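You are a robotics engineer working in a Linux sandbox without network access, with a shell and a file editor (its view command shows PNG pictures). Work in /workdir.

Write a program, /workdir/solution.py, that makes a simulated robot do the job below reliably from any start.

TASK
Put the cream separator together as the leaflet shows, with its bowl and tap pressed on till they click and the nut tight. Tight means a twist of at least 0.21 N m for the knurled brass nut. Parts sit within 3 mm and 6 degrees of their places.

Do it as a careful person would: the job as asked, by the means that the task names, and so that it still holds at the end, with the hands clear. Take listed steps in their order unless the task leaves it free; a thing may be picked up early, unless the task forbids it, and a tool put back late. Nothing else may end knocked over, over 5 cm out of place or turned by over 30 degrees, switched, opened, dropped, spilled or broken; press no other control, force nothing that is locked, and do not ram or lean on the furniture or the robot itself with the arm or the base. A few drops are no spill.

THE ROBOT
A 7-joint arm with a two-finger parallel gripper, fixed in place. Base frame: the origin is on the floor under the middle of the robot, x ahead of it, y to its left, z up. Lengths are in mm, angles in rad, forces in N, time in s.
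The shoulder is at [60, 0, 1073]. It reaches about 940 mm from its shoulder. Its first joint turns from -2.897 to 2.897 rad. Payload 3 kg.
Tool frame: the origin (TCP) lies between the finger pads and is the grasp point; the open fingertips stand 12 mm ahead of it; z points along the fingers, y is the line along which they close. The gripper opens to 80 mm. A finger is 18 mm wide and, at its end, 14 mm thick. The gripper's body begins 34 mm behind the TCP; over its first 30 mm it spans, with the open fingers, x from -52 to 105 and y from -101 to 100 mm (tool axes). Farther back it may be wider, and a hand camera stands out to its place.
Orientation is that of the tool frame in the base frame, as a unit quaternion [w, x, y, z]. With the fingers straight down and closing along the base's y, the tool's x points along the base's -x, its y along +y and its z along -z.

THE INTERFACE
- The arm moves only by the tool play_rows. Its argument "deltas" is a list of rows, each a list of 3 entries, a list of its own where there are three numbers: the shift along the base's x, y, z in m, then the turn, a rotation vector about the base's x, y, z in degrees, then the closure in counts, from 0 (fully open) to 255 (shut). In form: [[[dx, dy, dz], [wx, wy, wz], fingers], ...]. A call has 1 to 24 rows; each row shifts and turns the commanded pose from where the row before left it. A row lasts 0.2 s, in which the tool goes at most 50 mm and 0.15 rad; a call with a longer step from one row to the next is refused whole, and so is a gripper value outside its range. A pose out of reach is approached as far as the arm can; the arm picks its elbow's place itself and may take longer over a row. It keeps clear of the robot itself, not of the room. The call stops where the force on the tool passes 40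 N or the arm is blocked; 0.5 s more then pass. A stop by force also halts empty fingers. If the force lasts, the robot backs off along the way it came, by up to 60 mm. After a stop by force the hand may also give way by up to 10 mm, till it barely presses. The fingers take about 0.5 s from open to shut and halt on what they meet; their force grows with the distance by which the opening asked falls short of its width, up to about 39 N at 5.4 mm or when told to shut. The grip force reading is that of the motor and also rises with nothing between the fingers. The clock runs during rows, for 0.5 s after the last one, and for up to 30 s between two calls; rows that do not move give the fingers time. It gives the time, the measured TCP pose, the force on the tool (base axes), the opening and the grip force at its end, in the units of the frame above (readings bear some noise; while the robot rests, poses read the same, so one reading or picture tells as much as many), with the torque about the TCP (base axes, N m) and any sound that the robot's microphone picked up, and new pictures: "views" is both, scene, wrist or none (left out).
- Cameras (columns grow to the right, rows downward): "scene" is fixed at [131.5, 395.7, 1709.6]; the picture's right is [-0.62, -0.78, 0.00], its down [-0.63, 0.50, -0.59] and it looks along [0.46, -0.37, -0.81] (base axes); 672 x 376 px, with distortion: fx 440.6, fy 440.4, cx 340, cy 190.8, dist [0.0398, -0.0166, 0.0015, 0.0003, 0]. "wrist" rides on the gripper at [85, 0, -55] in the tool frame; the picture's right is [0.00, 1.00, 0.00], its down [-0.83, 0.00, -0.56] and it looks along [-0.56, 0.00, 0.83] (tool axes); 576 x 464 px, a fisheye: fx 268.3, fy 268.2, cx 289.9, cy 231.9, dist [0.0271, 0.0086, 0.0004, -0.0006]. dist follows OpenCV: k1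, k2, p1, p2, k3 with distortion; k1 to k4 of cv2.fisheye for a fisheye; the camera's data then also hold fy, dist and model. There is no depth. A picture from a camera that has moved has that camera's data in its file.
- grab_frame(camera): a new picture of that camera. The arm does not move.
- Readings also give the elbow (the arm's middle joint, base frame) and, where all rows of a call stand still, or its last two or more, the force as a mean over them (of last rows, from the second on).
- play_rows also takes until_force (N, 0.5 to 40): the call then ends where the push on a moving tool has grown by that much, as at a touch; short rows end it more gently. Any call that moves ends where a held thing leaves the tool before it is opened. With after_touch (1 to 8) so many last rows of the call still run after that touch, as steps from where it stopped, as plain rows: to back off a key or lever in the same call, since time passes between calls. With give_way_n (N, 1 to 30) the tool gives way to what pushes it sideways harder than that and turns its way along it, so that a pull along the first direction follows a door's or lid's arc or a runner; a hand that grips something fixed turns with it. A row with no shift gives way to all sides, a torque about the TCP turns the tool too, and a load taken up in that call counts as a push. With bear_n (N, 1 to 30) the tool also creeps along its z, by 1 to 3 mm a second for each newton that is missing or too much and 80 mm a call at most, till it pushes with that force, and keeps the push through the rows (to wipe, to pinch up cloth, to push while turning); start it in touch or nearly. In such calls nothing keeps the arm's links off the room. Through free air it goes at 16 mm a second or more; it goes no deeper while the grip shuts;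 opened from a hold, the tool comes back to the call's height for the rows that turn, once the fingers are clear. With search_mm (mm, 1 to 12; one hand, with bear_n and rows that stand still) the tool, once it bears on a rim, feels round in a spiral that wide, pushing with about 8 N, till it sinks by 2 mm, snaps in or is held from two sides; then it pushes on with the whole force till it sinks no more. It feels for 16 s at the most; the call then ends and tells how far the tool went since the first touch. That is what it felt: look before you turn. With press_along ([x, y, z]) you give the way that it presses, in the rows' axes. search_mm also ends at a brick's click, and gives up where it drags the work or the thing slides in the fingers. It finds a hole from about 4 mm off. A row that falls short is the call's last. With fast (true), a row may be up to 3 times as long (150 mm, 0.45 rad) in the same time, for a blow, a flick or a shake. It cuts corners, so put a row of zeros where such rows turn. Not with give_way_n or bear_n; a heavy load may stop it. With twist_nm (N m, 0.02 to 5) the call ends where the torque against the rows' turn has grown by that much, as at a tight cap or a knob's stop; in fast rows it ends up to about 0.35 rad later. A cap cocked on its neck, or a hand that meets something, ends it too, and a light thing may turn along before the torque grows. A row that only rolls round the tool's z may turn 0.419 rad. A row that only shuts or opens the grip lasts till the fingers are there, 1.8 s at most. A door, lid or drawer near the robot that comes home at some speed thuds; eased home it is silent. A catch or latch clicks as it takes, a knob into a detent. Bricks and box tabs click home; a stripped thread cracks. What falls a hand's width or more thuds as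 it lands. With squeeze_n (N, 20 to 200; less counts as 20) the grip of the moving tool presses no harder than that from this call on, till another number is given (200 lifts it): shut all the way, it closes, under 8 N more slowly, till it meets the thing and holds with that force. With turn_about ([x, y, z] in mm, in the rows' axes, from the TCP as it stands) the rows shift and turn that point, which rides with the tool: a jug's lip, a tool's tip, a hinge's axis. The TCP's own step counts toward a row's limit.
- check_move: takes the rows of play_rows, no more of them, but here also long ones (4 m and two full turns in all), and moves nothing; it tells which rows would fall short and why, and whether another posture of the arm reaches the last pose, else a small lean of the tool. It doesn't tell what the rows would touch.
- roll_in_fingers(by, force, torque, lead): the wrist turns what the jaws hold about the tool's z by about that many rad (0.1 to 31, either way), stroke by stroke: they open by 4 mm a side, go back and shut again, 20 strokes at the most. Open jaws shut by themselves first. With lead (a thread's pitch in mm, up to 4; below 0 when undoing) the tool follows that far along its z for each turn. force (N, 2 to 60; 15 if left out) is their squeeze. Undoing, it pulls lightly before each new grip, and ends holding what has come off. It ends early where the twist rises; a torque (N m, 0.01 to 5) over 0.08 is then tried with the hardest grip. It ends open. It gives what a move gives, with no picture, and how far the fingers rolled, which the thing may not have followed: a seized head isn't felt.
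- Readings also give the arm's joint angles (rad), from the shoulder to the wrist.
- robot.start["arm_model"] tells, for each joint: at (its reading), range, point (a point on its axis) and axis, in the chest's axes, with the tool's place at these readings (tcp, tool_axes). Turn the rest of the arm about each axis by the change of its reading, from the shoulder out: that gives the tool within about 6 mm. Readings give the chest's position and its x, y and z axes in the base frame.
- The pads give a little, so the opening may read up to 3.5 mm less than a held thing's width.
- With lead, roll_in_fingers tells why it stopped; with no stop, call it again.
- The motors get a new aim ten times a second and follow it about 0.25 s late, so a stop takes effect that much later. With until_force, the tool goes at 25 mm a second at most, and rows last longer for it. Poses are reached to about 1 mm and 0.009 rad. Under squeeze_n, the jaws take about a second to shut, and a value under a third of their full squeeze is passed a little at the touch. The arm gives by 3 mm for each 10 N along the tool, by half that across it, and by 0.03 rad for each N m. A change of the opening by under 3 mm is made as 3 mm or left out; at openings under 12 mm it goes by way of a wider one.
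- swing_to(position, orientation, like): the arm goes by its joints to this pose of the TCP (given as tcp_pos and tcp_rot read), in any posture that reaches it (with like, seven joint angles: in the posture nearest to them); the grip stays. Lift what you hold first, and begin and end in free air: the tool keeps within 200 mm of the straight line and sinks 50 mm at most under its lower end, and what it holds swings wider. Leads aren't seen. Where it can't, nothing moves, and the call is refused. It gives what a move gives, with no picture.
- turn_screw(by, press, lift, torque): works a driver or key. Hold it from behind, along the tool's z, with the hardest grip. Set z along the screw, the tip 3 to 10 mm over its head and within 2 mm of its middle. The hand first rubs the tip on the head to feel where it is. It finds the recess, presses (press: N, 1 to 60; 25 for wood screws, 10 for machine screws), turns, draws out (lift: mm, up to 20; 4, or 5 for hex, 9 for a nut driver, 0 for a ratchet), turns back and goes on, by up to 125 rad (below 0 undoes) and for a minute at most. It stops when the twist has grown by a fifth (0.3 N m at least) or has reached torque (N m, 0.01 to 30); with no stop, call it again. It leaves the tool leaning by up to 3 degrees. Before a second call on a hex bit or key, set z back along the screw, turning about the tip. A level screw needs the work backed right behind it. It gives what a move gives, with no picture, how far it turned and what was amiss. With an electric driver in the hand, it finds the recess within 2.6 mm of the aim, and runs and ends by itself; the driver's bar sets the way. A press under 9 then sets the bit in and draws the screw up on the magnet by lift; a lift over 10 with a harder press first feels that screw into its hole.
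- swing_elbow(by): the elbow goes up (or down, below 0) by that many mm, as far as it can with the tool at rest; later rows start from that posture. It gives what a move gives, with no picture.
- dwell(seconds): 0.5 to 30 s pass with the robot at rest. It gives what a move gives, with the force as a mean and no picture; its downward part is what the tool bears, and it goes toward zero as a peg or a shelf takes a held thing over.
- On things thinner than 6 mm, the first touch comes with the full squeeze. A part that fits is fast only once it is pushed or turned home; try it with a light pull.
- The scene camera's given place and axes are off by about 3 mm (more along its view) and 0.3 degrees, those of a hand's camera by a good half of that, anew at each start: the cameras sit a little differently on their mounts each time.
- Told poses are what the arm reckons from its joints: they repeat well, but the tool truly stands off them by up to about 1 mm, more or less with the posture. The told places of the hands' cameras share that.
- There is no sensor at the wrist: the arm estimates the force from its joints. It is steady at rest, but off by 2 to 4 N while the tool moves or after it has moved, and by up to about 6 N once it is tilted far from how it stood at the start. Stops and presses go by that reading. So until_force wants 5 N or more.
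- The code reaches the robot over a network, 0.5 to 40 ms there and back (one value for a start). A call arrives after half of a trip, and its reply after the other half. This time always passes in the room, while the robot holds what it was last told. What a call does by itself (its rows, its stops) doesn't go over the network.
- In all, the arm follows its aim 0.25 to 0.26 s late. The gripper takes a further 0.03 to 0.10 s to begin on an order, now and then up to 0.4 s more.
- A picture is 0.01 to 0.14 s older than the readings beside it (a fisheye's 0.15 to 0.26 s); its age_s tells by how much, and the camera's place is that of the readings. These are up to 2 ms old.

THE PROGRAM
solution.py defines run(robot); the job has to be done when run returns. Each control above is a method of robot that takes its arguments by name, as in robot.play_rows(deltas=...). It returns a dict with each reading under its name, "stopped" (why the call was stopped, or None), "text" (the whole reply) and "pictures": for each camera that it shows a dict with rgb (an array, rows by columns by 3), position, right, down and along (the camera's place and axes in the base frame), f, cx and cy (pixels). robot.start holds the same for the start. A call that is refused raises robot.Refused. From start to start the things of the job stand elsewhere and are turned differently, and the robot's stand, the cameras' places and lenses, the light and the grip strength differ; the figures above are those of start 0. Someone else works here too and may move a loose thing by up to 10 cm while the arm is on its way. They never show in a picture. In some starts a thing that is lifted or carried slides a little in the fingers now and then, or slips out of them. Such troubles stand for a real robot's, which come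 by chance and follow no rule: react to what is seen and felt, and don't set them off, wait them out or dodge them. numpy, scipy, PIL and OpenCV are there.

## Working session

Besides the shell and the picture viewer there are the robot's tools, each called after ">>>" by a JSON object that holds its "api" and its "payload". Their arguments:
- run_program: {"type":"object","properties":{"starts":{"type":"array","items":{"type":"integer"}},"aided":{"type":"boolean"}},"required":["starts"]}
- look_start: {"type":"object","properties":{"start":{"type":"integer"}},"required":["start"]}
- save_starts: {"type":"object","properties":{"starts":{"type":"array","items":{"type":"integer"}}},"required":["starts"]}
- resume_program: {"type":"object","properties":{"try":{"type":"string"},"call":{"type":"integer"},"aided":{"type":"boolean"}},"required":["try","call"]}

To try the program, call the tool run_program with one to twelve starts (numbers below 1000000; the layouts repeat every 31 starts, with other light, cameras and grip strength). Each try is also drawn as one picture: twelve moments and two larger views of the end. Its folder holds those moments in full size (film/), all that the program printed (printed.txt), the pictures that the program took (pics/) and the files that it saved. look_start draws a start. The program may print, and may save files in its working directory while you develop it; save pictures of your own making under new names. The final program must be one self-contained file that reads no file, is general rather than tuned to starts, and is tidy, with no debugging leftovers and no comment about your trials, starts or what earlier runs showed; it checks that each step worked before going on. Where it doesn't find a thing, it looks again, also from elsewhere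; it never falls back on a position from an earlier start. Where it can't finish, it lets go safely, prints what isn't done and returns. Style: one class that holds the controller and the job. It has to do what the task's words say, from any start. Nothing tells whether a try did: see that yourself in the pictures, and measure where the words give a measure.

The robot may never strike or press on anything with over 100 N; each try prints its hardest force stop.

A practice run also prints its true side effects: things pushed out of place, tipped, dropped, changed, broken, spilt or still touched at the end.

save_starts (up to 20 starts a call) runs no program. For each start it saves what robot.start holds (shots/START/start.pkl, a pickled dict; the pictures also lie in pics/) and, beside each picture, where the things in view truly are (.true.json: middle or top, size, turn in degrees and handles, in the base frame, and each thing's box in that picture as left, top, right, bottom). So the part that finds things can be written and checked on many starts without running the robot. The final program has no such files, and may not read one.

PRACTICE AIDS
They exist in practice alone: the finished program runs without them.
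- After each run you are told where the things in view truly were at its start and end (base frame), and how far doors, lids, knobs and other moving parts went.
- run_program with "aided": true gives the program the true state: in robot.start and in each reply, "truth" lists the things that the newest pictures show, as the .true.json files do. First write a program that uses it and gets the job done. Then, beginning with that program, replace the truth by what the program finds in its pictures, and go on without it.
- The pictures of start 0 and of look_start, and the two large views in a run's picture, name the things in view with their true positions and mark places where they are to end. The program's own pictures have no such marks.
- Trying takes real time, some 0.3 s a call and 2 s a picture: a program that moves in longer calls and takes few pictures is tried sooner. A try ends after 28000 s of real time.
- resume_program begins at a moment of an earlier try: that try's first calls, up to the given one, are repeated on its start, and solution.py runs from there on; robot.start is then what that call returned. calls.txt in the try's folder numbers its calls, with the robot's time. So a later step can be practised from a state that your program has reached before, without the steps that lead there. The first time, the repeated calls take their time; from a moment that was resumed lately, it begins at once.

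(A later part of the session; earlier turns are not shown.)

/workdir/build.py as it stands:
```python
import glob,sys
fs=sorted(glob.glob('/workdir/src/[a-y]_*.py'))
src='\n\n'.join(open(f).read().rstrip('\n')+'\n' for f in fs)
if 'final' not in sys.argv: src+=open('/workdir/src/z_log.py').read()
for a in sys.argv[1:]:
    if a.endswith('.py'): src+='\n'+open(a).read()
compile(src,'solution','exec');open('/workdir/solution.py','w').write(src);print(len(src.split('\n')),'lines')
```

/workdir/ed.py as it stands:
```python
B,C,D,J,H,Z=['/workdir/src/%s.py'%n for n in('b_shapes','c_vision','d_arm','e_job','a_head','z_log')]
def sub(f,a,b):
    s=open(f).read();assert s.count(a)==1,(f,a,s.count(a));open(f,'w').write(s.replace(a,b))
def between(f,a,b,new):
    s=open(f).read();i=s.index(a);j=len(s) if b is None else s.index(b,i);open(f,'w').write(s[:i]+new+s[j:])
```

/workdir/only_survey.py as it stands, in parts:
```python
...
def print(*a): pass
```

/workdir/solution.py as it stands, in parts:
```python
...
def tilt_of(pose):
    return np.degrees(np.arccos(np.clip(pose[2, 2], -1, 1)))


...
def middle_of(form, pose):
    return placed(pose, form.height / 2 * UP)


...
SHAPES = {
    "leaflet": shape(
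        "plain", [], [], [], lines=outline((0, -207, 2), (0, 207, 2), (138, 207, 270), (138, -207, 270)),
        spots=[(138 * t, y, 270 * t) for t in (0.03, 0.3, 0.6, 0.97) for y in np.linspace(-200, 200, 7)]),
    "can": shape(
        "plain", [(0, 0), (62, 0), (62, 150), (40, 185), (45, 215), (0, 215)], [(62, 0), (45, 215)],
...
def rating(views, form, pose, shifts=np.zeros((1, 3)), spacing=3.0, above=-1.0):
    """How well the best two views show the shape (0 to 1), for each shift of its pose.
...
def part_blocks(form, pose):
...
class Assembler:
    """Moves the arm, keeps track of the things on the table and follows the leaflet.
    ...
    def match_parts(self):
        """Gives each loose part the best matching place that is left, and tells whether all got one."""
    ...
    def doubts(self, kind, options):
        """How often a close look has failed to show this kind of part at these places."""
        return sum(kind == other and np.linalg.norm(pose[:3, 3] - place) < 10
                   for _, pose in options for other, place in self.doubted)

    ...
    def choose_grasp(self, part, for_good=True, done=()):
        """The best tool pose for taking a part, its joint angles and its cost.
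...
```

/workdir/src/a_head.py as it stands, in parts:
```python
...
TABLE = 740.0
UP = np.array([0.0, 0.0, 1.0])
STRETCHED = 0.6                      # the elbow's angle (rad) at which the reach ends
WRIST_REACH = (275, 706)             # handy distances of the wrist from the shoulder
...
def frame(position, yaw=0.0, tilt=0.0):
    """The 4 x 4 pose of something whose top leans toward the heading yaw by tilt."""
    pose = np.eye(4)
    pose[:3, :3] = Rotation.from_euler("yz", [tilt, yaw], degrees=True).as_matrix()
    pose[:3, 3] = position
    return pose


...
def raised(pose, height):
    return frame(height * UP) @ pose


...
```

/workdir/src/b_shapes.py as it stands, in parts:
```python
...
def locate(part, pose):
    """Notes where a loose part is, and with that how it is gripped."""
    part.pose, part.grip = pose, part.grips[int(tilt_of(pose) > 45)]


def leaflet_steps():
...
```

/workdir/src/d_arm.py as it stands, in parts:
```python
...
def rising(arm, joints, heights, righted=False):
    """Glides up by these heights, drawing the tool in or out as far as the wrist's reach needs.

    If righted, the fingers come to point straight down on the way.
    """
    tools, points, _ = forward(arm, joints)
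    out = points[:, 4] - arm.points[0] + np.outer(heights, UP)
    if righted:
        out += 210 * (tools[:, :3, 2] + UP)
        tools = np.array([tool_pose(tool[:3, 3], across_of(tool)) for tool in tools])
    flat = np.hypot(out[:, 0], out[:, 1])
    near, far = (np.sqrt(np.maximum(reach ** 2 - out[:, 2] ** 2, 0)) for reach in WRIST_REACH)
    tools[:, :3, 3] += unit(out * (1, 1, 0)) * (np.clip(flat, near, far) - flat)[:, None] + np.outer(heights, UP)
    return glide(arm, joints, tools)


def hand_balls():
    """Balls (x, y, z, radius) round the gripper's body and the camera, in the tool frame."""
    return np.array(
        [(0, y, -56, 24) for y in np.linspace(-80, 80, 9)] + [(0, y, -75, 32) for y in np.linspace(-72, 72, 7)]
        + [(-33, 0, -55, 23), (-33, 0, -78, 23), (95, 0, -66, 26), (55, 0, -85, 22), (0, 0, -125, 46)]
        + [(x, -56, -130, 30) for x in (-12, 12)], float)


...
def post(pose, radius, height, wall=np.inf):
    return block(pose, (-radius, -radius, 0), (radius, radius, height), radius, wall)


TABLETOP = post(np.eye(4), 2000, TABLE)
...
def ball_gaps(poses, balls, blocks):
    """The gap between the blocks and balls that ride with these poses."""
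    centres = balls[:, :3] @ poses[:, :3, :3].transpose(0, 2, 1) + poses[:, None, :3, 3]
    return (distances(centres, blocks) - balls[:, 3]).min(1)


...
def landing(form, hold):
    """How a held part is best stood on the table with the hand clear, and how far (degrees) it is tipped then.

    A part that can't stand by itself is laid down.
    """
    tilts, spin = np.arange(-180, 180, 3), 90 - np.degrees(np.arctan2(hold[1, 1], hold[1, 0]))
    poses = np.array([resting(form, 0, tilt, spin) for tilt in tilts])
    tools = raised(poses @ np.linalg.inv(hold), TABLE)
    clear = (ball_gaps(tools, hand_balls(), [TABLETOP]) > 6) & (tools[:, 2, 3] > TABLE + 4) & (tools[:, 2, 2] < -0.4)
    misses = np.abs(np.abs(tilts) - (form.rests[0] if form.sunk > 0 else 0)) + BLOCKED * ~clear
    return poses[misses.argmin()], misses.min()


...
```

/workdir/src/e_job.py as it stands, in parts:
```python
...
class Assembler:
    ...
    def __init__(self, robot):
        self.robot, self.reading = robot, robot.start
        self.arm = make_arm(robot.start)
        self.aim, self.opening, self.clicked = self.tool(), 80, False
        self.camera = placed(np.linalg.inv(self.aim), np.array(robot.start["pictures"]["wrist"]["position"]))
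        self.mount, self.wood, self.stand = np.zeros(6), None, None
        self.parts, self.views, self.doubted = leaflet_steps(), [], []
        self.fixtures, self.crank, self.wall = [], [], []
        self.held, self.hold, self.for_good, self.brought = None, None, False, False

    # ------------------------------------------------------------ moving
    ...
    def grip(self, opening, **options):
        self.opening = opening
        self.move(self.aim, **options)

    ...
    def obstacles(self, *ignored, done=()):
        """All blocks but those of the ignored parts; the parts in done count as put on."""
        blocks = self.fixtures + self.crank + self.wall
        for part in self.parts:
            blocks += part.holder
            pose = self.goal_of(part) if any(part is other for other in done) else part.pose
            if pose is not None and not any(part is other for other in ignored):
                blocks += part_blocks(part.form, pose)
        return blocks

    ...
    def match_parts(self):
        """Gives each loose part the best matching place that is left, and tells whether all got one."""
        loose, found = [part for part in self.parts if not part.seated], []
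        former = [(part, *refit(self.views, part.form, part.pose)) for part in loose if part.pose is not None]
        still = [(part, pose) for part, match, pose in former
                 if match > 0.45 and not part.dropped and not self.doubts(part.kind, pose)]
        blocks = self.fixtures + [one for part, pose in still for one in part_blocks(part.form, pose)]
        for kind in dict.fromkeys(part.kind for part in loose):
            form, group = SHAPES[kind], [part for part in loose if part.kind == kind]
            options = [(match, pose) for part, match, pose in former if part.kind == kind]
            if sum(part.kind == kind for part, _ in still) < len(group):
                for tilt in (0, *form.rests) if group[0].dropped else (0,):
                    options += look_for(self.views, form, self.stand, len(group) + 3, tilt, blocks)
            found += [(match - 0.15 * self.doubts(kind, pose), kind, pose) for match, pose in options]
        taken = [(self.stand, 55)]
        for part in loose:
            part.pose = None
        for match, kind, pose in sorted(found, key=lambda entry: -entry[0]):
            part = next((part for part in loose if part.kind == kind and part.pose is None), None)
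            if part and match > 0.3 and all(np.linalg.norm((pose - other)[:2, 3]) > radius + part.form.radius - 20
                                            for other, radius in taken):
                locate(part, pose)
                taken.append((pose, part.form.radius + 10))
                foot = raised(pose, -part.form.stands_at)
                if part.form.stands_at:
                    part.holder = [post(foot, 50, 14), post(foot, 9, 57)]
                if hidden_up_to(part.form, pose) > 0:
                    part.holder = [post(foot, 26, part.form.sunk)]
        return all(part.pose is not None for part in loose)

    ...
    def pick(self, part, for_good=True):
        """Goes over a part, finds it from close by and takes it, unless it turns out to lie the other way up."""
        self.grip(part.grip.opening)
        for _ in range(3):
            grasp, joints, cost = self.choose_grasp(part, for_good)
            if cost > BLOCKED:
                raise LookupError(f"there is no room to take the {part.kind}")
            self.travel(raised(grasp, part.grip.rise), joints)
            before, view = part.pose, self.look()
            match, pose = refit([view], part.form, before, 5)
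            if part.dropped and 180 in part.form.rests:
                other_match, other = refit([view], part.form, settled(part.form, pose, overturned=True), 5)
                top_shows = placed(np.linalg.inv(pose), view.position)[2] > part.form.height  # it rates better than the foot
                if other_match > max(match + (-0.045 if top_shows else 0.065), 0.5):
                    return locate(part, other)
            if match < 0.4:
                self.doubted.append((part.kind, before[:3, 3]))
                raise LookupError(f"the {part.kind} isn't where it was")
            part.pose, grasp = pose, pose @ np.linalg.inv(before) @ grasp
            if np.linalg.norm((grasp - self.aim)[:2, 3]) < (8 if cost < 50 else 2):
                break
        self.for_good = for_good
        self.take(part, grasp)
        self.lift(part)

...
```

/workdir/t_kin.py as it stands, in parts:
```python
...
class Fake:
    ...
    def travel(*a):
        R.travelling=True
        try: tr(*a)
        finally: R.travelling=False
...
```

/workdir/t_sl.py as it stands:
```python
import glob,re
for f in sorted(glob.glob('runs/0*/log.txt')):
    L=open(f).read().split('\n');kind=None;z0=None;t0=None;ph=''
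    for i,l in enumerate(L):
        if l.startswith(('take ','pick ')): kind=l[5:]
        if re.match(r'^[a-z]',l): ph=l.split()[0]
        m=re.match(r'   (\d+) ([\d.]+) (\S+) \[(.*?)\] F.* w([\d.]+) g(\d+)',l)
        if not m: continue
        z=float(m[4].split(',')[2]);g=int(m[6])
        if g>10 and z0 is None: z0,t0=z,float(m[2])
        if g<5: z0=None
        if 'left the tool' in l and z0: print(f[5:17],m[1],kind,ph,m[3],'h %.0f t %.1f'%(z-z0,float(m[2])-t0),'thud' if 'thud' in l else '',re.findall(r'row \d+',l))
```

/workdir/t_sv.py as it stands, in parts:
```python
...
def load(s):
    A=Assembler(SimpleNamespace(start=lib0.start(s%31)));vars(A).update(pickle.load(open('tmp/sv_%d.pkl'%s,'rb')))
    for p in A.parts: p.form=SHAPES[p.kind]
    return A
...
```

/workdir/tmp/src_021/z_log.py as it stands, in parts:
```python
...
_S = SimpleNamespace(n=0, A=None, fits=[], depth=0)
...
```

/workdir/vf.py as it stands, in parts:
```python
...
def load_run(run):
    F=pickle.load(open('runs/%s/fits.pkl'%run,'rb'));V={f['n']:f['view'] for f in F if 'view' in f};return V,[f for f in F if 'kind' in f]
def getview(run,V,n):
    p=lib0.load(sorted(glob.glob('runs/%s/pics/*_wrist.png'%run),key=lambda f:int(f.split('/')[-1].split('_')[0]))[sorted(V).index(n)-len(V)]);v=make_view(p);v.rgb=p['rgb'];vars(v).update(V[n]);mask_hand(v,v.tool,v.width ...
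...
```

```bash
cd /workdir && python3 - <<'EOF'
import sys;sys.path.insert(0,'/workdir')
from ed import *
sub(J,'''        still = [(part, pose) for part, match, pose in former
                 if match > 0.45 and not part.dropped and not self.doubts(part.kind, pose)]
        blocks = self.fixtures + [one for part, pose in still for one in part_blocks(part.form, pose)]
''','''        still = [(part, match, pose) for part, match, pose in former
                 if match > 0.45 and not part.dropped and not self.doubts(part.kind, pose)]
        blocks = self.fixtures + [one for part, match, pose in still if match > 0.55 for one in part_blocks(part.form, pose)]
''')
sub(J,"for part, _ in still) < len(group)","for part, _, _ in still) < len(group)")
EOF
grep -l "_resume" runs/*/solution.py | head -0; grep -h -A14 "^def _resume" runs/*/solution.py tmp/*.py 2>/dev/null | head -30; tail -3 runs/022_start26/calls.txt
cat > t_laid5.py <<'EOF'
from vf import *
run='022_start26';V,F=load_run(run)
S=pickle.load(open('runs/%s/state_157.pkl'%run,'rb'))
A=Assembler.__new__(Assembler);vars(A).update(S)
A.views=[getview(run,V,n) for n in (153,155,157)]
for p in A.parts: p.form=SHAPES[p.kind];p.dropped=p.kind in('nut','base','hood','float','blue spout','tap')
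t=time.time();print(A.match_parts(),time.time()-t)
for p in A.parts: print(p.kind,None if p.pose is None else (middle_of(p.form,p.pose).round(),round(tilt_of(p.pose)),round(rating(A.views,p.form,p.pose)[0],2)))
for p in A.parts:
    if p.dropped: print(p.kind,A.choose_grasp.__func__ and 0)
EOF
python3 t_laid5.py
```

```text
155 329.3 s play_rows
156 331.0 s swing_to
157 331.7 s play_rows
True 125.57060885429382
base (array([672., 288., 761.]), 114, np.float64(0.38))
white disc (array([468., 319., 780.]), 0, np.float64(0.83))
white disc (array([432., 499., 780.]), 0, np.float64(0.82))
white disc (array([522., 517., 780.]), 0, np.float64(0.81))
white disc (array([540., 427., 780.]), 0, np.float64(0.8))
white disc (array([450., 409., 780.]), 0, np.float64(0.79))
red disc (array([558., 337., 784.]), 0, np.float64(0.79))
hood (array([375., 344., 769.]), 122, np.float64(0.64))
nut (array([ 503., -340.,  754.]), 90, np.float64(0.47))
blue spout (array([431., -80., 753.]), 180, np.float64(0.85))
yellow spout (array([ 440., -350.,  753.]), 0, np.float64(0.87))
chamber (array([428., 177., 763.]), 0, np.float64(0.87))
float (array([ 534., -186.,  751.]), 0, np.float64(0.78))
tank (array([ 649., -236.,  786.]), 0, np.float64(0.87))
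tap (array([375., 408., 750.]), 87, np.float64(0.5))
base 0
hood 0
nut 0
blue spout 0
float 0
tap 0
```

```bash
cd /workdir && python3 - <<'EOF'
import sys;sys.path.insert(0,'/workdir')
from ed import *
between(J,'''        taken = [(self.stand, 55)]''','''                foot = raised(pose''','''        taken = [(self.stand[:3, 3], 50)]
        for part in loose:
            part.pose = None
        for match, kind, pose in sorted(found, key=lambda entry: -entry[0]):
            part = next((part for part in loose if part.kind == kind and part.pose is None), None)
            middle = middle_of(SHAPES[kind], pose)
            if part and match > 0.3 and all(np.linalg.norm((middle - other)[:2]) > radius + 0.75 * part.form.radius
                                            for other, radius in taken):
                locate(part, pose)
                taken.append((middle, part.form.radius))
''')
EOF
cat > x_res.py <<'EOF'
_RESUME = 1
def _resume(robot):
    A = Assembler.__new__(Assembler); vars(A).update(_pk.load(open('/workdir/runs/022_start26/state_157.pkl', 'rb')))
    A.robot, A.reading, A.views = robot, robot.start, []; _S.n = 157
    for p, q in zip(A.parts, leaflet_steps()):
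        p.form, p.grips = q.form, q.grips; locate(p, p.pose); p.dropped = p.kind in ('nut', 'base', 'hood', 'blue spout', 'tap')
    A.survey = A.find_parts
    _d = _pk.dump; _pk.dump = lambda o, f: _d({k: v for k, v in o.items() if k != 'survey'} if isinstance(o, dict) else o, f)
    A.run()
EOF
python3 build.py x_res.py
```

```text
1463 lines
```

>>> {"api": "resume_program", "payload": {"try": "022_start26", "call": 157}}

```text
start 26: the program ran to its end; ended at 1351 s after 385 calls; force stops 0; side effects: none; picture: runs/023_start26/film.png
truly, at the start (base frame, mm): white cone disc middle [434.0, 500.0, 779.0], turned -79.0 degrees; white cone disc middle [452.0, 409.0, 779.0], turned -79.0 degrees; white cone disc middle [469.0, 319.0, 779.0], turned -79.0 degrees; white cone disc middle [524.0, 517.0, 779.0], turned -79.0 degrees; white cone disc middle [542.0, 427.0, 779.0], turned -79.0 degrees; red top disc middle [560.0, 337.0, 784.0], turned -79.0 degrees; separator bowl hood middle [723.0, 41.0, 769.0], turned 148.0 degrees; blue skim milk spout middle [426.0, -90.0, 753.0], turned -177.0 degrees; yellow cream spout middle [439.0, -314.0, 753.0], turned -178.0 degrees; white float chamber middle [429.0, 176.0, 763.0], turned -111.0 degrees; orange float middle [607.0, -41.0, 751.0], turned 134.0 degrees; separator milk tank middle [649.0, -237.0, 785.0], turned 1.0 degrees; separator bowl base middle [681.0, 426.0, 777.0], turned 72.0 degrees; knurled brass nut middle [696.0, 265.0, 746.0], turned 54.0 degrees; black milk tap middle [709.0, 549.0, 794.0], turned -114.0 degrees
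truly, at the end (base frame, mm): separator bowl hood middle [580.0, 100.0, 878.0], turned -115.0 degrees; blue skim milk spout middle [339.0, -29.0, 753.0], turned 122.0 degrees; yellow cream spout middle [439.0, -314.0, 753.0], turned -178.0 degrees; white float chamber middle [429.0, 176.0, 763.0], turned -111.0 degrees; orange float middle [534.0, -186.0, 751.0], turned 74.0 degrees; separator milk tank middle [649.0, -237.0, 785.0], turned 1.0 degrees; separator bowl base middle [580.0, 100.0, 881.0], turned 10.0 degrees; knurled brass nut middle [580.0, 100.0, 913.0], turned 13.0 degrees; black milk tap middle [377.0, 408.0, 749.0], turned -130.0 degrees
truly, parts that move: cream separator crank turns from 0 (shut) to 360 (open) degrees: 0 at the start, 0 to 0 on the way, 0 at the end
Trying again, as the blue spout isn't where it was.
Trying again, as the arm was stopped on its way.
Trying again, as the arm was stopped on its way.
Trying again, as the arm was stopped on its way.
Trying again, as the arm was stopped on its way.
Trying again, as the arm was stopped on its way.
Trying again, as the arm was stopped on its way.
Trying again, as the arm was stopped on its way.
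Stopped, as the blue spout couldn't be put on. Not put on: blue spout, yellow spout, chamber, float, tank, tap
```

```bash
cd /workdir; grep -v "^   [0-9]" runs/023_start26/log.txt | grep -v "disc" | cut -c1-150 | awk '{print}' | sed -n 1,200p | grep -v "^ grasp \(chamber\|float\)" | head -150
```

```text
find_parts 
install base
 grasp base cost 1003 tilt 6 q [0.41, 0.86, 0.0, 1.61, 0.15, 0.71, 1.17]
 grasp base cost 114 tilt 48 q [0.23, 1.12, 0.0, 1.16, 0.74, 1.38, 0.76]
pick base
 grasp base cost 114 tilt 48 q [0.23, 1.12, 0.0, 1.16, 0.74, 1.38, 0.76]
 fit ['base'] held n167 0.43 at [652.1 315.1 776.3] d [1.3 0.7 0. ] rot [-0.  -0.   1.7] tilt 114.0
 grasp base cost 112 tilt 48 q [0.24, 1.15, 0.0, 1.11, 0.72, 1.42, 0.76]
 fit ['base'] held n171 0.43 at [652.3 315.3 776.3] d [0.2 0.2 0. ] rot [ 0.   0.  -0.3] tilt 114.0
take base
 fit ['base'] held n175 0.44 at [650.7 316.6 831.3] d [-1.2 -0.3 -5. ] rot [ 0.2 -0.9  0. ] tilt 113.1
 fit ['base'] held n175 0.55 at [651.5 316.9 822.4] d [ -0.9   0.5 -13.9] rot [ 0.4 -5.7  0. ] tilt 108.3
 fit ['base'] held n175 0.52 at [653.1 317.6 824. ] d [0.5 1.7 1.6] rot [ 0.3 -0.   0. ] tilt 108.2
 fit ['base'] held n175 0.57 at [652.5 318.1 821.4] d [-0.7 -0.1  5.5] rot [0.5 0.  0. ] tilt 108.3
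 fit ['base'] held n175 0.56 at [652.6 318.1 821.6] d [0.1 0.1 0.2] rot [ 0.3 -0.  -0. ] tilt 108.3
set_aside base
 fit ['base'] held n179 0.54 at [684.2 292.8 789.6] d [ 0.1 -0.6 -0.1] rot [0.4 0.  0. ] tilt 15.0
 fit ['base'] held n179 0.56 at [686.3 290.3 790.1] d [-3.2 -1.1  0.5] rot [ 0.4  0.1 -0. ] tilt 15.1
 fit ['base'] held n179 0.56 at [686.4 290.2 790.1] d [-0.1 -0.  -0. ] rot [ 0.1  0.  -0. ] tilt 15.2
 fit ['base'] held n179 0.38 at [687.1 289.3 789. ] d [-1.1 -0.2  6.9] rot [0.  2.6 0. ] tilt 17.8
 fit ['base'] held n179 0.54 at [688.5 286.4 788.5] d [-3.2  0.3 -0.4] rot [0. 2. 0.] tilt 19.8
release base
 grasp base cost 0 tilt 0 q [0.45, 0.79, 0.0, 1.62, -0.0, 0.73, -2.17]
pick base
 grasp base cost 0 tilt 0 q [0.45, 0.79, 0.0, 1.62, -0.0, 0.73, -2.17]
 fit ['base'] held n188 0.78 at [689.1 288.1 740. ] d [  9.8 -12.6   0. ] rot [0. 0. 0.] tilt 0.0
 grasp base cost 0 tilt 0 q [0.43, 0.8, 0.0, 1.6, -0.0, 0.74, -2.19]
 fit ['base'] held n190 0.77 at [689.2 288.2 740. ] d [0.1 0.1 0. ] rot [0. 0. 0.] tilt 0.0
take base
 fit ['base'] held n194 0.72 at [688.3 287.8 800.2] d [-0.1  0.1 -0.5] rot [ 0.   0.2 -0. ] tilt 0.2
 fit ['base'] held n194 0.72 at [688.3 287.8 800.2] d [-0.1  0.1 -0.5] rot [0.  0.2 0. ] tilt 0.2
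seat base
lower base
 fit ['base'] held n199 0.84 at [579.7 100.5 865.4] d [-0.1 -0.  -0.1] rot [ 0.  0. -0.] tilt 0.0
 fit ['base'] held n199 0.84 at [579.7 100.5 865.4] d [-0.1 -0.  -0.1] rot [0. 0. 0.] tilt 0.1
press_home 
release base
 fit ['base']  n212 0.85 at [579.1 100.  843.9] d [-0.4 -0.6 -0.1] rot [-0.5 -0.  -0. ] tilt 0.5
install hood
 grasp hood cost 1007 tilt 26 q [0.72, 0.41, 0.0, 2.38, 0.94, 0.58, 0.67]
 grasp hood cost 176 tilt 36 q [2.13, 0.93, -1.0, 2.38, 0.39, 0.52, 1.68]
pick hood
 grasp hood cost 176 tilt 36 q [2.13, 0.93, -1.0, 2.38, 0.39, 0.52, 1.68]
 fit ['hood'] held n338 0.64 at [393.4 327.7 783.9] d [0.7 1.7 0. ] rot [ 0.   0.  -0.7] tilt 122.0
 fit ['hood'] held n338 0.05 at [363.7 359.5 775. ] d [ 6.9 -7.3  0. ] rot [ 0.  -0.   1.4] tilt 90.0
 grasp hood cost 175 tilt 36 q [2.13, 0.93, -1.0, 2.38, 0.39, 0.52, 1.67]
 fit ['hood'] held n342 0.63 at [393.7 327.6 783.9] d [ 0.2 -0.1  0. ] rot [0.  0.  0.3] tilt 122.0
 fit ['hood'] held n342 0.04 at [364.4 363.5 775. ] d [ 7.6 -3.1  0. ] rot [ 0.   0.  -3.8] tilt 90.0
take hood
 fit ['hood'] held n346 0.63 at [393.8 327.4 843.3] d [ 0.8  0.2 -0.8] rot [0.9 0.6 0. ] tilt 121.5
 fit ['hood'] held n346 0.65 at [393.7 327.3 843.1] d [ 0.8  0.  -0.9] rot [1.3 0.7 0. ] tilt 121.3
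 fit ['hood'] held n346 0.66 at [393.7 327.2 843.2] d [-0.  -0.1  0. ] rot [ 0.2 -0.   0. ] tilt 121.3
 fit ['hood'] held n346 0.66 at [393.6 327.2 843.1] d [-0. -0.  8.] rot [ 0.  0. -0.] tilt 121.3
 fit ['hood'] held n346 0.66 at [393.6 327.2 843.2] d [-0. -0.  0.] rot [ 0. -0. -0.] tilt 121.3
set_aside hood
 fit ['hood'] held n350 0.71 at [685.5 288.8 796.5] d [-0.1 -0.5  0.2] rot [-0.5  0.1 -0. ] tilt 27.1
 fit ['hood'] held n350 0.71 at [685.4 288.8 796.5] d [-0.2 -0.6  0.2] rot [-0.6  0.2 -0. ] tilt 27.0
release hood
 grasp hood cost 0 tilt 0 q [0.45, 0.79, 0.0, 1.62, -0.0, 0.73, 0.71]
pick hood
 grasp hood cost 0 tilt 0 q [0.45, 0.79, 0.0, 1.62, -0.0, 0.73, 0.71]
 fit ['hood'] held n359 0.65 at [688.  284.4 740. ] d [  8.8 -16.3   0. ] rot [0. 0. 0.] tilt 0.0
 fit ['hood'] held n359 0.13 at [700.3 287.2 798. ] d [12.3  2.8  0. ] rot [0. 0. 0.] tilt 180.0
 grasp hood cost 0 tilt 0 q [0.43, 0.79, 0.0, 1.62, -0.0, 0.73, 0.69]
 fit ['hood'] held n361 0.63 at [688.3 284.5 740. ] d [0.2 0.2 0. ] rot [0. 0. 0.] tilt 0.0
 fit ['hood'] held n361 0.13 at [686.8 285.1 798. ] d [-1.4  0.5  0. ] rot [0. 0. 0.] tilt 180.0
take hood
 fit ['hood'] held n365 0.74 at [688.2 284.1 784.8] d [ 0.2 -0.2 -0.5] rot [-0.2  0.1 -0. ] tilt 0.4
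 fit ['hood'] held n365 0.74 at [688.2 284.  784.8] d [ 0.2 -0.2 -0.5] rot [-0.4  0.2  0. ] tilt 0.6
seat hood
lower hood
 fit ['hood'] held n370 0.77 at [579.5 100.6 926.2] d [-0.5  0.  -0.2] rot [-0.1  0.4 -0. ] tilt 0.4
 fit ['hood'] held n370 0.77 at [579.5 100.6 926.2] d [-0.5  0.  -0.2] rot [-0.2  0.5  0. ] tilt 0.5
release hood
 fit ['hood']  n375 0.81 at [580.  101.2 849.1] d [0.4 0.6 0.1] rot [ 0.1 -0.1  0. ] tilt 0.1
install nut
 grasp nut cost 1005 tilt 11 q [0.67, 0.4, 0.0, 2.54, -0.82, 0.25, -0.93]
 grasp nut cost 118 tilt 47 q [0.97, 0.5, 0.0, 2.39, -1.22, 0.88, -0.33]
pick nut
 grasp nut cost 118 tilt 47 q [0.97, 0.5, 0.0, 2.39, -1.22, 0.88, -0.33]
 fit ['nut'] held n380 0.57 at [383.  280.3 754. ] d [0.7 0.6 0. ] rot [-0.   0.  -0.3] tilt 90.0
 fit ['nut'] held n380 0.60 at [374.2 288.4 753.7] d [0.1 0.1 0. ] rot [ 0.   0.  -0.1] tilt 90.0
take nut
 fit ['nut'] held n385 0.56 at [383.  279.9 813.3] d [ 0.1  0.1 -0.4] rot [ 0.  -0.3 -0. ] tilt 89.5
 fit ['nut'] held n385 0.77 at [383.9 279.5 819.7] d [-0.9 -0.2  6. ] rot [-0.  -3.4  0. ] tilt 86.3
set_aside nut
 fit ['nut'] held n389 0.74 at [659.9 319.4 784.2] d [-0.1  0.   0.1] rot [ 0.1 -0.1 -0. ] tilt 14.8
 fit ['nut'] held n389 0.57 at [660.1 318.9 784.4] d [-0.8  0.1  0.3] rot [ 0.1 -0.2 -0. ] tilt 14.7
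release nut
 grasp nut cost 0 tilt 0 q [0.49, 0.86, 0.0, 1.63, -0.0, 0.65, -2.13]
pick nut
 grasp nut cost 0 tilt 0 q [0.49, 0.86, 0.0, 1.63, -0.0, 0.65, -2.13]
 fit ['nut'] held n397 0.84 at [656.7 325.7 740. ] d [-2.5  5.   0. ] rot [0. 0. 0.] tilt 0.0
 fit ['nut'] held n397 0.69 at [656.6 325.8 752. ] d [-0.1  0.   0. ] rot [0. 0. 0.] tilt 180.0
take nut
 fit ['nut'] held n402 0.79 at [656.2 326.2 785.4] d [ 0.2  0.2 -0.5] rot [-0. -0. -0.] tilt 0.2
 fit ['nut'] held n402 0.78 at [656.  326.4 785.3] d [ 0.5  0.1 -0.6] rot [-0.2 -0.2 -0. ] tilt 0.4
seat nut
lower nut
 fit ['nut'] held n407 0.62 at [579.5 100.3 925.5] d [ 0.  -0.2 -0.2] rot [-0.1 -0.   0. ] tilt 0.2
 fit ['nut'] held n407 0.62 at [579.5 100.4 925.4] d [ 0.1 -0.2 -0.2] rot [-0.2 -0.2  0. ] tilt 0.4
 fit ['nut'] held n407 0.62 at [579.5 100.5 925.4] d [ 0. -0. -0.] rot [-0.1 -0.   0. ] tilt 0.5
 fit ['nut'] held n407 0.63 at [579.3 100.8 925.1] d [ 0.4 -0.   7.7] rot [-0.1 -0.2  0. ] tilt 0.7
 fit ['nut'] held n407 0.62 at [579.5 100.5 925.3] d [-0.3 -0.   0.2] rot [-0.1  0.2 -0. ] tilt 0.6
tighten 
release nut
 fit ['nut']  n422 0.85 at [579.4 100.8 906.3] d [-0.1  0.2 -0.1] rot [-0.2 -0.3  0. ] tilt 0.4
install blue spout
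 grasp blue spout cost 1003 tilt 1 q [-0.18, 0.47, 0.0, 2.43, -0.01, 0.26, -0.12]
 grasp blue spout cost 533 tilt 12 q [-0.18, 0.5, 0.0, 2.31, -0.04, 0.55, -0.07]
pick blue spout
 grasp blue spout cost 533 tilt 12 q [-0.18, 0.5, 0.0, 2.31, -0.04, 0.55, -0.07]
 fit ['blue spout'] held n426 0.72 at [431.3 -80.2 766. ] d [-0.1 -0.2  0. ] rot [0. 0. 0.] tilt 180.0
 fit ['blue spout']  n426 0.81 at [431.3 -80.1 766. ] d [0.  0.1 0. ] rot [-0.   0.   1.6] tilt 180.0
 fit ['blue spout'] held n426 0.37 at [430.9 -77.7 740. ] d [-0.4  2.4  0. ] rot [0. 0. 0.] tilt 0.0
 fit ['blue spout']  n426 0.45 at [430.3 -78.6 740. ] d [-0.6 -0.8  0. ] rot [0.  0.  0.4] tilt 0.0
 grasp blue spout cost 532 tilt 12 q [-0.16, 0.5, 0.0, 2.31, -0.06, 0.54, -0.1]
 fit ['blue spout'] held n430 0.79 at [431.1 -80.1 766. ] d [-0.2 -0.   0. ] rot [0. 0. 0.] tilt 180.0
 fit ['blue spout']  n430 0.80 at [431.1 -80.2 766. ] d [-0. -0.  0.] rot [0.  0.  0.1] tilt 180.0
 fit ['blue spout'] held n430 0.38 at [426.4 -80.1 740. ] d [-4.7  0.   0. ] rot [0. 0. 0.] tilt 0.0
 fit ['blue spout']  n430 0.47 at [426.4 -80.2 740. ] d [-0. -0.  0.] rot [ 0.   0.  -0.7] tilt 0.0
take blue spout
 fit ['blue spout'] held n434 0.70 at [431.4 -79.7 826.6] d [0.5 0.5 0.6] rot [ 0.1  0.3 -0. ] tilt 179.7
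 fit ['blue spout'] held n434 0.71 at [431.7 -80.2 826.3] d [0.8 0.  0.3] rot [ 1.   0.7 -0. ] tilt 178.7
set_aside blue spout
 fit ['blue spout'] held n437 0.63 at [450.6 -84.6 843.2] d [ 0.9  0.4 -0.4] rot [ 0.1 -0.4 -0. ] tilt 101.2
 fit ['blue spout'] held n437 0.62 at [450.5 -84.5 843.5] d [ 1.1  0.4 -0.1] rot [-0.1  0.3  0. ] tilt 101.9
 fit ['blue spout'] held n437 0.68 at [450.5 -84.7 843.2] d [-0.1  0.2 -0.3] rot [-0.6 -0.7  0. ] tilt 101.2
 fit ['blue spout'] held n437 0.67 at [450.5 -84.8 843.1] d [-0.1  0.   7.8] rot [-0.  -0.3 -0. ] tilt 100.9
 fit ['blue spout'] held n437 0.68 at [450.5 -84.7 843.1] d [ 0.1 -0.  -0. ] rot [-0.1  0.  -0. ] tilt 101.0
release blue spout
 grasp blue spout cost 1008 tilt 33 q [-0.2, 0.35, 0.0, 2.61, 0.12, 0.75, 0.04]
 grasp blue spout cost 1008 tilt 33 q [-0.2, 0.35, 0.0, 2.61, 0.12, 0.75, 0.04]
 grasp blue spout cost 631 tilt 8 q [-0.12, 0.26, 0.0, 2.89, 0.24, 0.14, -3.15]
pick blue spout
 grasp blue spout cost 631 tilt 8 q [-0.12, 0.26, 0.0, 2.89, 0.24, 0.14, -3.15]
 fit ['blue spout'] held n444 0.06 at [441.7 -83.5 766. ] d [ 2. -4.  0.] rot [0. 0. 0.] tilt 180.0
 fit ['blue spout']  n444 0.06 at [441.8 -83.5 766. ] d [0.1 0.  0. ] rot [-0.   0.   1.2] tilt 180.0
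 fit ['blue spout'] held n444 0.00 at [447.5 -87.9 740. ] d [ 5.7 -4.4  0. ] rot [0. 0. 0.] tilt 0.0
 fit ['blue spout']  n444 0.08 at [448.3 -87.8 740. ] d [0.8 0.1 0. ] rot [ 0.   0.  -1.3] tilt 0.0
!! pick: LookupError("the blue spout isn't where it was")
find_parts 
 grasp blue spout cost 1015 tilt 33 q [-0.14, 0.25, 0.0, 2.84, -0.69, 0.61, -0.06]
 grasp blue spout cost 718 tilt 15 q [-1.53, 0.47, 1.0, 2.89, -1.43, 0.64, 0.28]
pick blue spout
 grasp blue spout cost 718 tilt 15 q [-1.53, 0.47, 1.0, 2.89, -1.43, 0.64, 0.28]
!! pick: LookupError('the arm was stopped on its way')
find_parts 
 grasp blue spout cost 1015 tilt 33 q [-0.14, 0.25, 0.0, 2.84, -0.69, 0.61, -0.06]
 grasp blue spout cost 718 tilt 15 q [-1.53, 0.47, 1.0, 2.89, -1.43, 0.64, 0.28]
```

View /workdir/runs/023_start26/film.png

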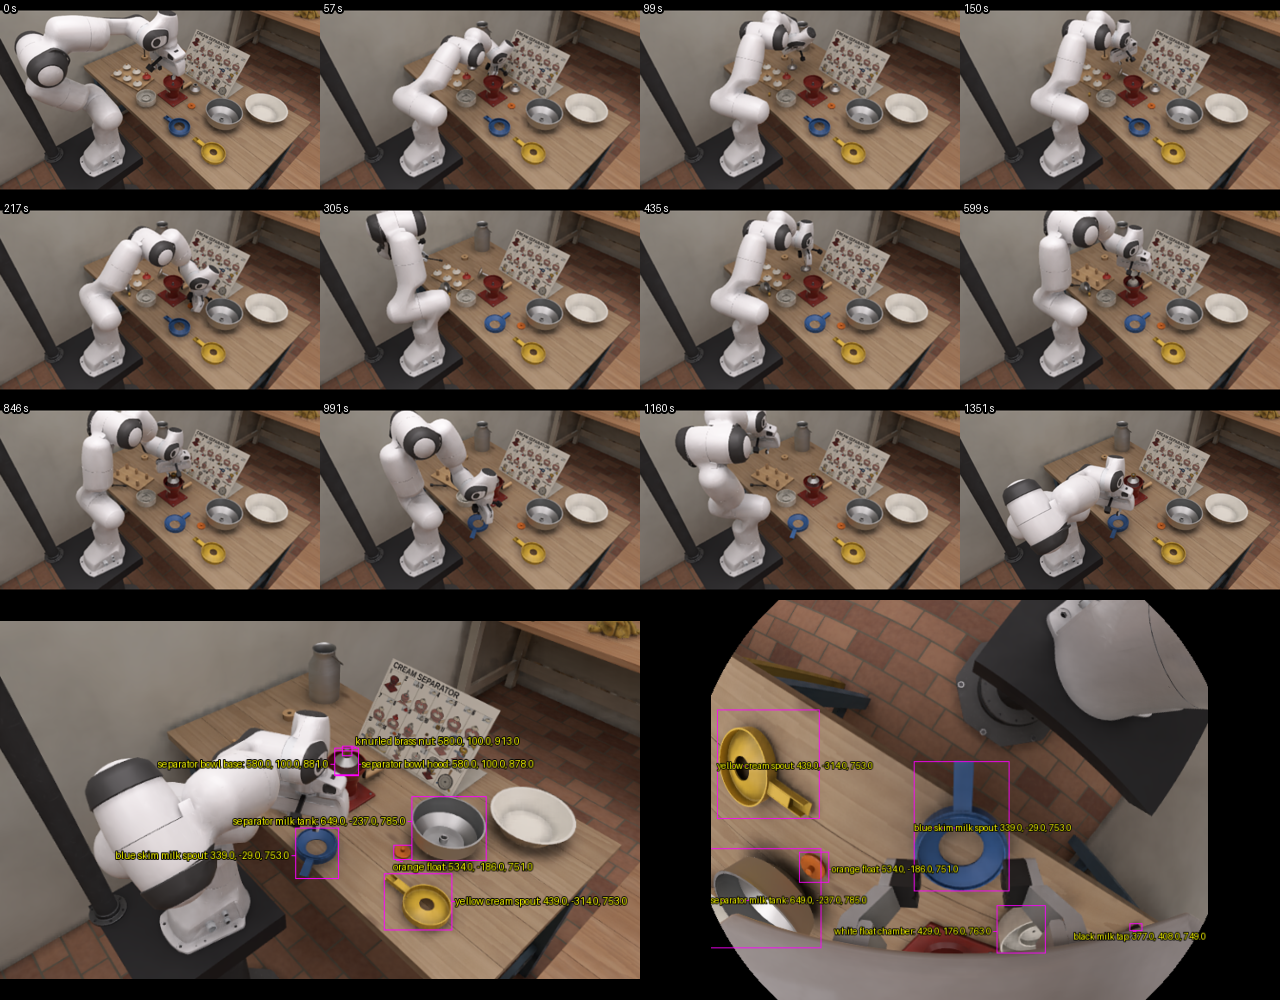

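```bash
cd /workdir && awk '/cost 718/{c++} c==2' runs/023_start26/log.txt | cut -c1-420 | head -8; python3 t_sl.py 2>&1 | tail -32 | cut -c1-200; cat t_fall.py; cat kin.sh
```

```text
 grasp blue spout cost 718 tilt 15 q [-1.53, 0.47, 1.0, 2.89, -1.43, 0.64, 0.28]
   455 1033.6 swing [273.6, 26.1, 871.1] F[-0.2, 1.4, -0.3] Tz-0.05 w39.6 g0 q[-1.18, 0.3, 1.3, 2.65, -0.29, 1.41, -0.08] stops so far: 1
   456 1036.4 swing [288.5, -63.9, 1080.9] F[-1.4, 1.0, 0.6] Tz-0.13 w39.6 g0 q[-2.45, 1.14, 2.53, 2.73, -0.59, 1.75, -0.14] stops so far: 1
   457 1038.2 play_6 [288.6, -63.6, 881.5] F[-1.3, -0.3, -0.7] Tz-0.18 w39.6 g0 q[-2.5, 0.74, 2.1, 3.02, -0.96, 1.08, -0.08] out of reach, approached as far as the arm can: row 5 (row 5: the arm would meet the robot's body; short by 21.0 mm and 0.0 rad); stops so far: 1
!! pick: LookupError('the arm was stopped on its way')
   458 1039.0 play_1 [288.0, -63.9, 910.9] F[-1.5, 1.9, 0.3] Tz0.02 w39.6 g0 q[-2.49, 0.93, 2.14, 3.01, -0.94, 1.27, -0.07] stops so far: 1
   459 1039.7 play_1 [288.4, -63.8, 910.8] F[-1.1, 1.9, 0.3] Tz0.04 w39.6 g0 q[-2.49, 0.92, 2.14, 3.0, -0.94, 1.27, -0.07] stops so far: 1
find_parts 
014_start3/l 23 base pick play_1 h 0 t 0.0  ['row 1']
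014_start3/l 301 tap pick play_3 h 57 t 1.2  ['row 3']
014_start4/l 238 float pick play_3 h 46 t 1.5  ['row 3']
014_start4/l 239 float pick play_1 h 46 t 2.1  ['row 1']
014_start6/l 187 blue spout pick play_2 h 38 t 1.2  ['row 2']
017_start16/ 304 tap lower play_7 h 0 t 0.0  ['row 1']
017_start8/l 183 nut seat play_5 h 205 t 3.7 thud ['row 5']
019_start17/ 220 nut seat swing h 234 t 6.6 thud []
019_start17/ 298 yellow spout seat swing h 230 t 5.7 thud []
020_start19/ 331 tap lower play_10 h 0 t 0.0  ['row 1']
020_start23/ 45 base seat play_3 h 178 t 4.0 thud ['row 3']
020_start24/ 162 hood take play_3 h 46 t 1.5  ['row 3']
020_start24/ 179 hood take play_3 h 46 t 1.5  ['row 3']
020_start25/ 38 base take play_4 h 61 t 1.5  ['row 4']
020_start25/ 212 nut seat play_5 h 224 t 4.0 thud ['row 5']
021_start27/ 230 blue spout seat play_5 h 175 t 3.8  ['row 4']
021_start27/ 280 yellow spout seat play_5 h 228 t 4.0  ['row 5']
021_start28/ 22 base take play_4 h 61 t 1.9  ['row 4']
021_start29/ 21 chamber take play_3 h 58 t 1.4  ['row 3']
021_start29/ 41 base seat swing h 184 t 5.3 thud []
021_start30/ 186 nut seat play_5 h 177 t 3.7 thud ['row 4']
from t_kin import *
def trial(s,kind,tilt,seed):
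    A=fresh(s);rnd=np.random.default_rng(seed)
    for p in A.parts:
        if p.kind==kind: break
        p.pose=A.goal_of(p);p.seated=True
    for _ in range(200):
        pose=frame((*(p.pose[:2,3]+rnd.normal(0,55,2)),TABLE))@resting(p.form,rnd.uniform(0,360),tilt)
        pts=placed(pose,np.vstack([circle(r,z,12) for r,z in p.form.body]+[p.form.channel]));l=placed(np.linalg.inv(A.stand),pose[:3,3])
        if distances(pts,A.obstacles(p)).min()>1 and l[0]>-230: break
    locate(p,pose);p.dropped=True
    t0=time.time();R=rig(A);G['refit']=lambda v,f,q,play=3:(1 if q is p.pose else 0.45,q);out=io.StringIO();R.part=p
    ld=G['landing'];ca=A.carry
    def carry(goals,h):
        g=ca(goals,h);R.L.append('put t%.0f hand%.0f'%(tilt_of(g),180-tilt_of(g@np.linalg.inv(A.hold))));return g
    A.carry=carry;A.take_stock=lambda p:1/0
    with contextlib.redirect_stdout(out):
        try: A.install(p)
        except (RuntimeError,ZeroDivisionError) as e: R.L.append('FAILED')
    print(s,kind,tilt,'%.0fs'%(time.time()-t0),'arm %.0f | tips %.0f | room %.2f |'%(R.worst[0],R.tip[0],R.room[0]),' '.join(R.L[:14]),out.getvalue().split('\n')[0],flush=True)
if __name__=='__main__':
    for a in sys.argv[1:]:
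        s,kind,tilt=a.split(':');trial(int(s)%31,kind.replace('_',' '),int(tilt),int(s))
f=${F:-t_kin.py}; a=("$@"); x=(); y=(); for i in "${!a[@]}"; do if ((i%2)); then y+=("${a[i]}"); else x+=("${a[i]}"); fi; done
python3 $f "${x[@]}" > tmp/k0.txt 2>&1 & python3 $f "${y[@]}" > tmp/k1.txt 2>&1; wait; sort -n tmp/k0.txt tmp/k1.txt | cut -c1-${W:-260}
```

```bash
cd /workdir && python3 - <<'EOF'
import sys;sys.path.insert(0,'/workdir')
from ed import *
sub(D,'''    clear = (ball_gaps(tools, hand_balls(), [TABLETOP]) > 6) & (tools[:, 2, 3] > TABLE + 4) & (tools[:, 2, 2] < -0.4)
''','''    heights, slopes = tools[:, 2, 3] - TABLE, -tools[:, 2, 2]
    clear = (ball_gaps(tools, hand_balls(), [TABLETOP]) > 6) & (heights > 4) & (slopes > 0) & (heights + HAND * slopes > 100)
''')
sub(D,'out += 210 *','out += HAND *')
sub(H,'''STRETCHED = 0.6 ''','''HAND = 210                           # from the wrist to the TCP
STRETCHED = 0.6 ''')
sub(J,'''            self.travel(raised(grasp, part.grip.rise), joints)
            before, view''','''            try:
                self.travel(raised(grasp, part.grip.rise), joints)
            except LookupError:
                part.failed.append(grasp)
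                raise
            before, view''')
sub(J,'''        self.fixtures, self.crank, self.wall = [], [], []
''','''        self.fixtures, self.crank, self.wall = [], [], []
        self.body = [post(frame(self.arm.points[0] * (1, 1, 0)), 100, self.arm.points[0, 2] - 50)]
''')
sub(J,"blocks = self.fixtures + self.crank + self.wall\n","blocks = self.fixtures + self.crank + self.wall + self.body\n")
EOF
cat t_kin.py | head -70; time F=t_fall.py bash kin.sh 26:blue_spout:180 0:yellow_spout:180 3:blue_spout:180 7:yellow_spout:180 12:blue_spout:180 15:yellow_spout:180
```

```text
from t_sv import *
import dev, copy, io, contextlib
G=Assembler.run.__globals__
class Refused(Exception): pass
class Fake:
    Refused=Refused
    def __init__(s,A): s.A=A;s.q=A.joints();s.w=80;s.L=[];s.worst=(99,'');s.room=(9,'');s.tip=(99,'');s.what='';s.travelling=False;s.T=forward(A.arm,s.q[None])[0][0];s.motion=0
    def reply(s,text='',stopped=None):
        T=forward(s.A.arm,s.q[None])[0][0]
        return {'tcp_pos':T[:3,3].tolist(),'tcp_rot':np.roll(Rotation.from_matrix(T[:3,:3]).as_quat(),1).tolist(),'joint angles':s.q.tolist(),'gripper_width':s.w,'text':text,'stopped':stopped,'contact_force':[0,0,0]}
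    def check(s,path):
        A=s.A;narrow=[o for o in A.parts if o.seated and o.form.radius<40 and not s.travelling];bl=A.obstacles(A.held,s.part,*narrow)
        g=clearances(A.arm,path,bl).min();s.worst=min(s.worst,(g,s.what+('/t' if s.travelling else '')));s.room=min(s.room,(room_left(A.arm,path).min(),s.what))
        s.motion+=np.abs(np.diff(path,axis=0)).max(1).sum()
        if s.travelling:
            tips=finger_balls(A.opening)
            if A.held: tips=np.vstack([tips,part_balls(A.held.form,A.hold)])
            s.tip=min(s.tip,(ball_gaps(forward(A.arm,path)[0],tips,A.obstacles(A.held,*([s.last] if s.last else []))).min(),s.what))
    def play_rows(s,deltas,**k):
        path=[s.q]
        for d,w,g in [(np.array(d)/3,np.array(w)/3,g) for d,w,g in deltas for _ in range(3)]:
            T=s.T.copy();T[:3,3]+=1000*np.array(d);T[:3,:3]=Rotation.from_rotvec(w,degrees=True).as_matrix()@T[:3,:3]
            q=s.q[None]
            for _ in range(4): q,ok=nudged(s.A.arm,q,T[None])
            if not ok[0] or room_left(s.A.arm,q)[0]<-0.001:
                s.L.append('REACH(%s)'%s.what);s.T=forward(s.A.arm,s.q[None])[0][0];return s.reply('out of reach')
            s.q=q[0];s.T=T;path.append(s.q)
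        s.w=80*(1-g/255) if g<255 else s.part.grip.width
        s.check(np.array(path));return s.reply()
    def swing_to(s,position,orientation,like):
        T=frame(position);T[:3,:3]=Rotation.from_quat(np.roll(orientation,-1)).as_matrix();q=np.array([like])
        for _ in range(6): q,ok=nudged(s.A.arm,q,T[None])
        if not ok[0] or room_left(s.A.arm,q)[0]<0: s.L.append('REFUSED(%s)'%s.what);raise Refused()
        s.check(np.linspace(s.q,q[0],30));s.q=q[0];s.T=T;return s.reply()
def rig(A):
    A.reading=dict(A.reading);A.reading['joint angles']=best_postures(A.arm,tool_pose((450,0,1080),0)[None],[])[0][0].tolist()
    R=A.robot=Fake(A);A.reading=R.reply();A.aim=A.tool();R.last=None
    A.look=lambda wide=False:None;A.measure_held=lambda:0;A.press_home=A.tighten=lambda:True;A.find_parts=lambda:0
    def sits(p,goal,slack=0): p.pose=goal;R.last=p;return True
    A.sits=sits
    def touch(pose,step=4): A.move(pose,20);return 0
    A.touch=touch
    tr,cg,pk,sa=A.travel,A.choose_grasp,A.pick,A.set_aside
    def travel(*a):
        R.travelling=True
        try: tr(*a)
        finally: R.travelling=False
    def pick(p,for_good=True):
        R.part=p;R.what='pick '+p.kind;A.grip(p.grip.opening);g,j,c=cg(p,for_good)
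        if c>60 or not for_good: R.L.append('%s%s@%s c%.0f t%.0f'%('' if for_good else '*',p.kind,placed(np.linalg.inv(A.stand),p.pose[:3,3])[:2].round().astype(int).tolist(),c,np.degrees(np.arcsin(-g[2,0]))))
        pk(p,for_good);R.what='carry '+p.kind
    def set_aside(p): sa(p);R.last=p;R.L.append('->%s'%placed(np.linalg.inv(A.stand),p.pose[:3,3])[:2].round().astype(int).tolist())
    A.travel=travel;A.pick=pick;A.set_aside=set_aside;return R
def fresh(s):
    A=load(s);f,A.crank=stand_blocks(A.stand);A.fixtures=f+[SimpleNamespace(**{**vars(b),"wall":np.inf}) for b in A.fixtures if b.half[2]>100]
    new=leaflet_steps()
    for a,b in zip(new,A.parts): a.pose,a.holder=b.pose,[SimpleNamespace(**{**vars(h),"wall":np.inf}) for h in b.holder]
    A.wall=[SimpleNamespace(**{**vars(h),"wall":np.inf}) for h in A.wall];A.parts=new;return A
def play(A,name):
    t0=time.time();R=rig(A);G['refit']=lambda v,f,p,play=3:(1,p);out=io.StringIO()
    with contextlib.redirect_stdout(out):
        try:
            for p in A.parts: R.part=p;A.install(p)
        except RuntimeError as e: R.L.append('FAILED %s'%e)
    print(name,'%.0fs'%(time.time()-t0),'arm %.0f %s | tips %.0f %s | room %.2f %s | motion %.0f |'%(*R.worst,*R.tip,*R.room,R.motion),' '.join(R.L[:14]),out.getvalue().split('\n')[0],flush=True)
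if __name__=='__main__':
  for s in map(int,sys.argv[1:]): play(fresh(s),s)
                             ~~~~~^^^^^^^^^^^^^^^^^^^^^^^^^^^^^^^^^^^^^^^^^^^^^^^^^^
                             ~~~~~^^^^^^^^^^^^^^^^^^^^^^^^^^^^^^^^^^^^^^^^^^^^^^^^^^
         ~~~~~~~~~^^^
         ~~~~~~~~~^^^
    pk(p,for_good);R.what='carry '+p.kind
    pk(p,for_good);R.what='carry '+p.kind
    s,kind,tilt=a.split(':');trial(int(s)%31,kind.replace('_',' '),int(tilt),int(s))
    s,kind,tilt=a.split(':');trial(int(s)%31,kind.replace('_',' '),int(tilt),int(s))
    try: A.install(p)
    try: A.install(p)
    ~~^^^^^^^^^^^^
    ~~^^^^^^^^^^^^
  File "/workdir/t_fall.py", line 18, in trial
  File "/workdir/t_fall.py", line 18, in trial
  File "/workdir/t_fall.py", line 23, in <module>
  File "/workdir/t_fall.py", line 23, in <module>
  File "/workdir/t_kin.py", line 51, in pick
  File "/workdir/t_kin.py", line 51, in pick
  File "core", line 1154, in pick
  File "core", line 1154, in pick
  File "core", line 1305, in make_handy
  File "core", line 1305, in make_handy
  File "core", line 1322, in fetch
  File "core", line 1322, in fetch
  File "core", line 1364, in install
  File "core", line 1364, in install
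AttributeError: 'NoneType' object has no attribute 'position'
AttributeError: 'NoneType' object has no attribute 'position'
Traceback (most recent call last):
Traceback (most recent call last):
real	0m17.774s
user	0m30.860s
sys	0m0.498s
```

```bash
cd /workdir && sed -i 's|A.look=lambda wide=False:None;|A.look=lambda wide=False:SimpleNamespace(position=placed(A.tool(),np.array([85,0,-55.])));|' t_kin.py && time F=t_fall.py bash kin.sh 26:blue_spout:180 0:yellow_spout:180 3:blue_spout:180 7:yellow_spout:180 12:blue_spout:180 15:yellow_spout:180 20:blue_spout:180 9:yellow_spout:180
```

```text
0 yellow spout 180 22s arm -6 | tips 22 | room 0.40 | *yellow spout@[-146, -426] c275 t-42 put t51 hand87 ->[-200, -220] put t0 hand0 
3 blue spout 180 19s arm 2 | tips 22 | room 0.50 | *blue spout@[-223, -164] c368 t-22 put t69 hand90 ->[-160, -160] put t0 hand0 
7 yellow spout 180 18s arm 99 | tips 99 | room 9.00 | FAILED Trying again, as there is no room to take the yellow spout.
9 yellow spout 180 29s arm 1 | tips 8 | room 0.06 | *yellow spout@[-184, -378] c588 t21 put t111 hand90 ->[-180, -240] *yellow spout@[-180, -240] c428 t-10 put t81 hand90 ->[-180, -200] put t0 hand0 
12 blue spout 180 18s arm 2 | tips 22 | room 0.29 | *blue spout@[-204, -169] c332 t-30 put t60 hand90 ->[-180, -160] put t0 hand0 
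15 yellow spout 180 17s arm -6 | tips 22 | room 0.40 | *yellow spout@[-185, -421] c268 t-42 put t51 hand87 ->[-140, -460] put t0 hand0 
20 blue spout 180 26s arm -0 | tips 22 | room 0.07 | *blue spout@[-181, -134] c440 t-6 put t84 hand90 ->[-180, -140] *float@[149, 31] c309 t12 put t0 hand13 ->[-80, -240] put t0 hand0 
26 blue spout 180 46s arm 0 | tips 22 | room 0.25 | *blue spout@[-156, -235] c503 t2 put t93 hand90 ->[-120, -200] *blue spout@[-120, -200] c388 t-22 put t69 hand90 ->[-120, -200] put t0 hand0 
real	1m50.981s
user	3m12.502s
sys	0m3.706s
```

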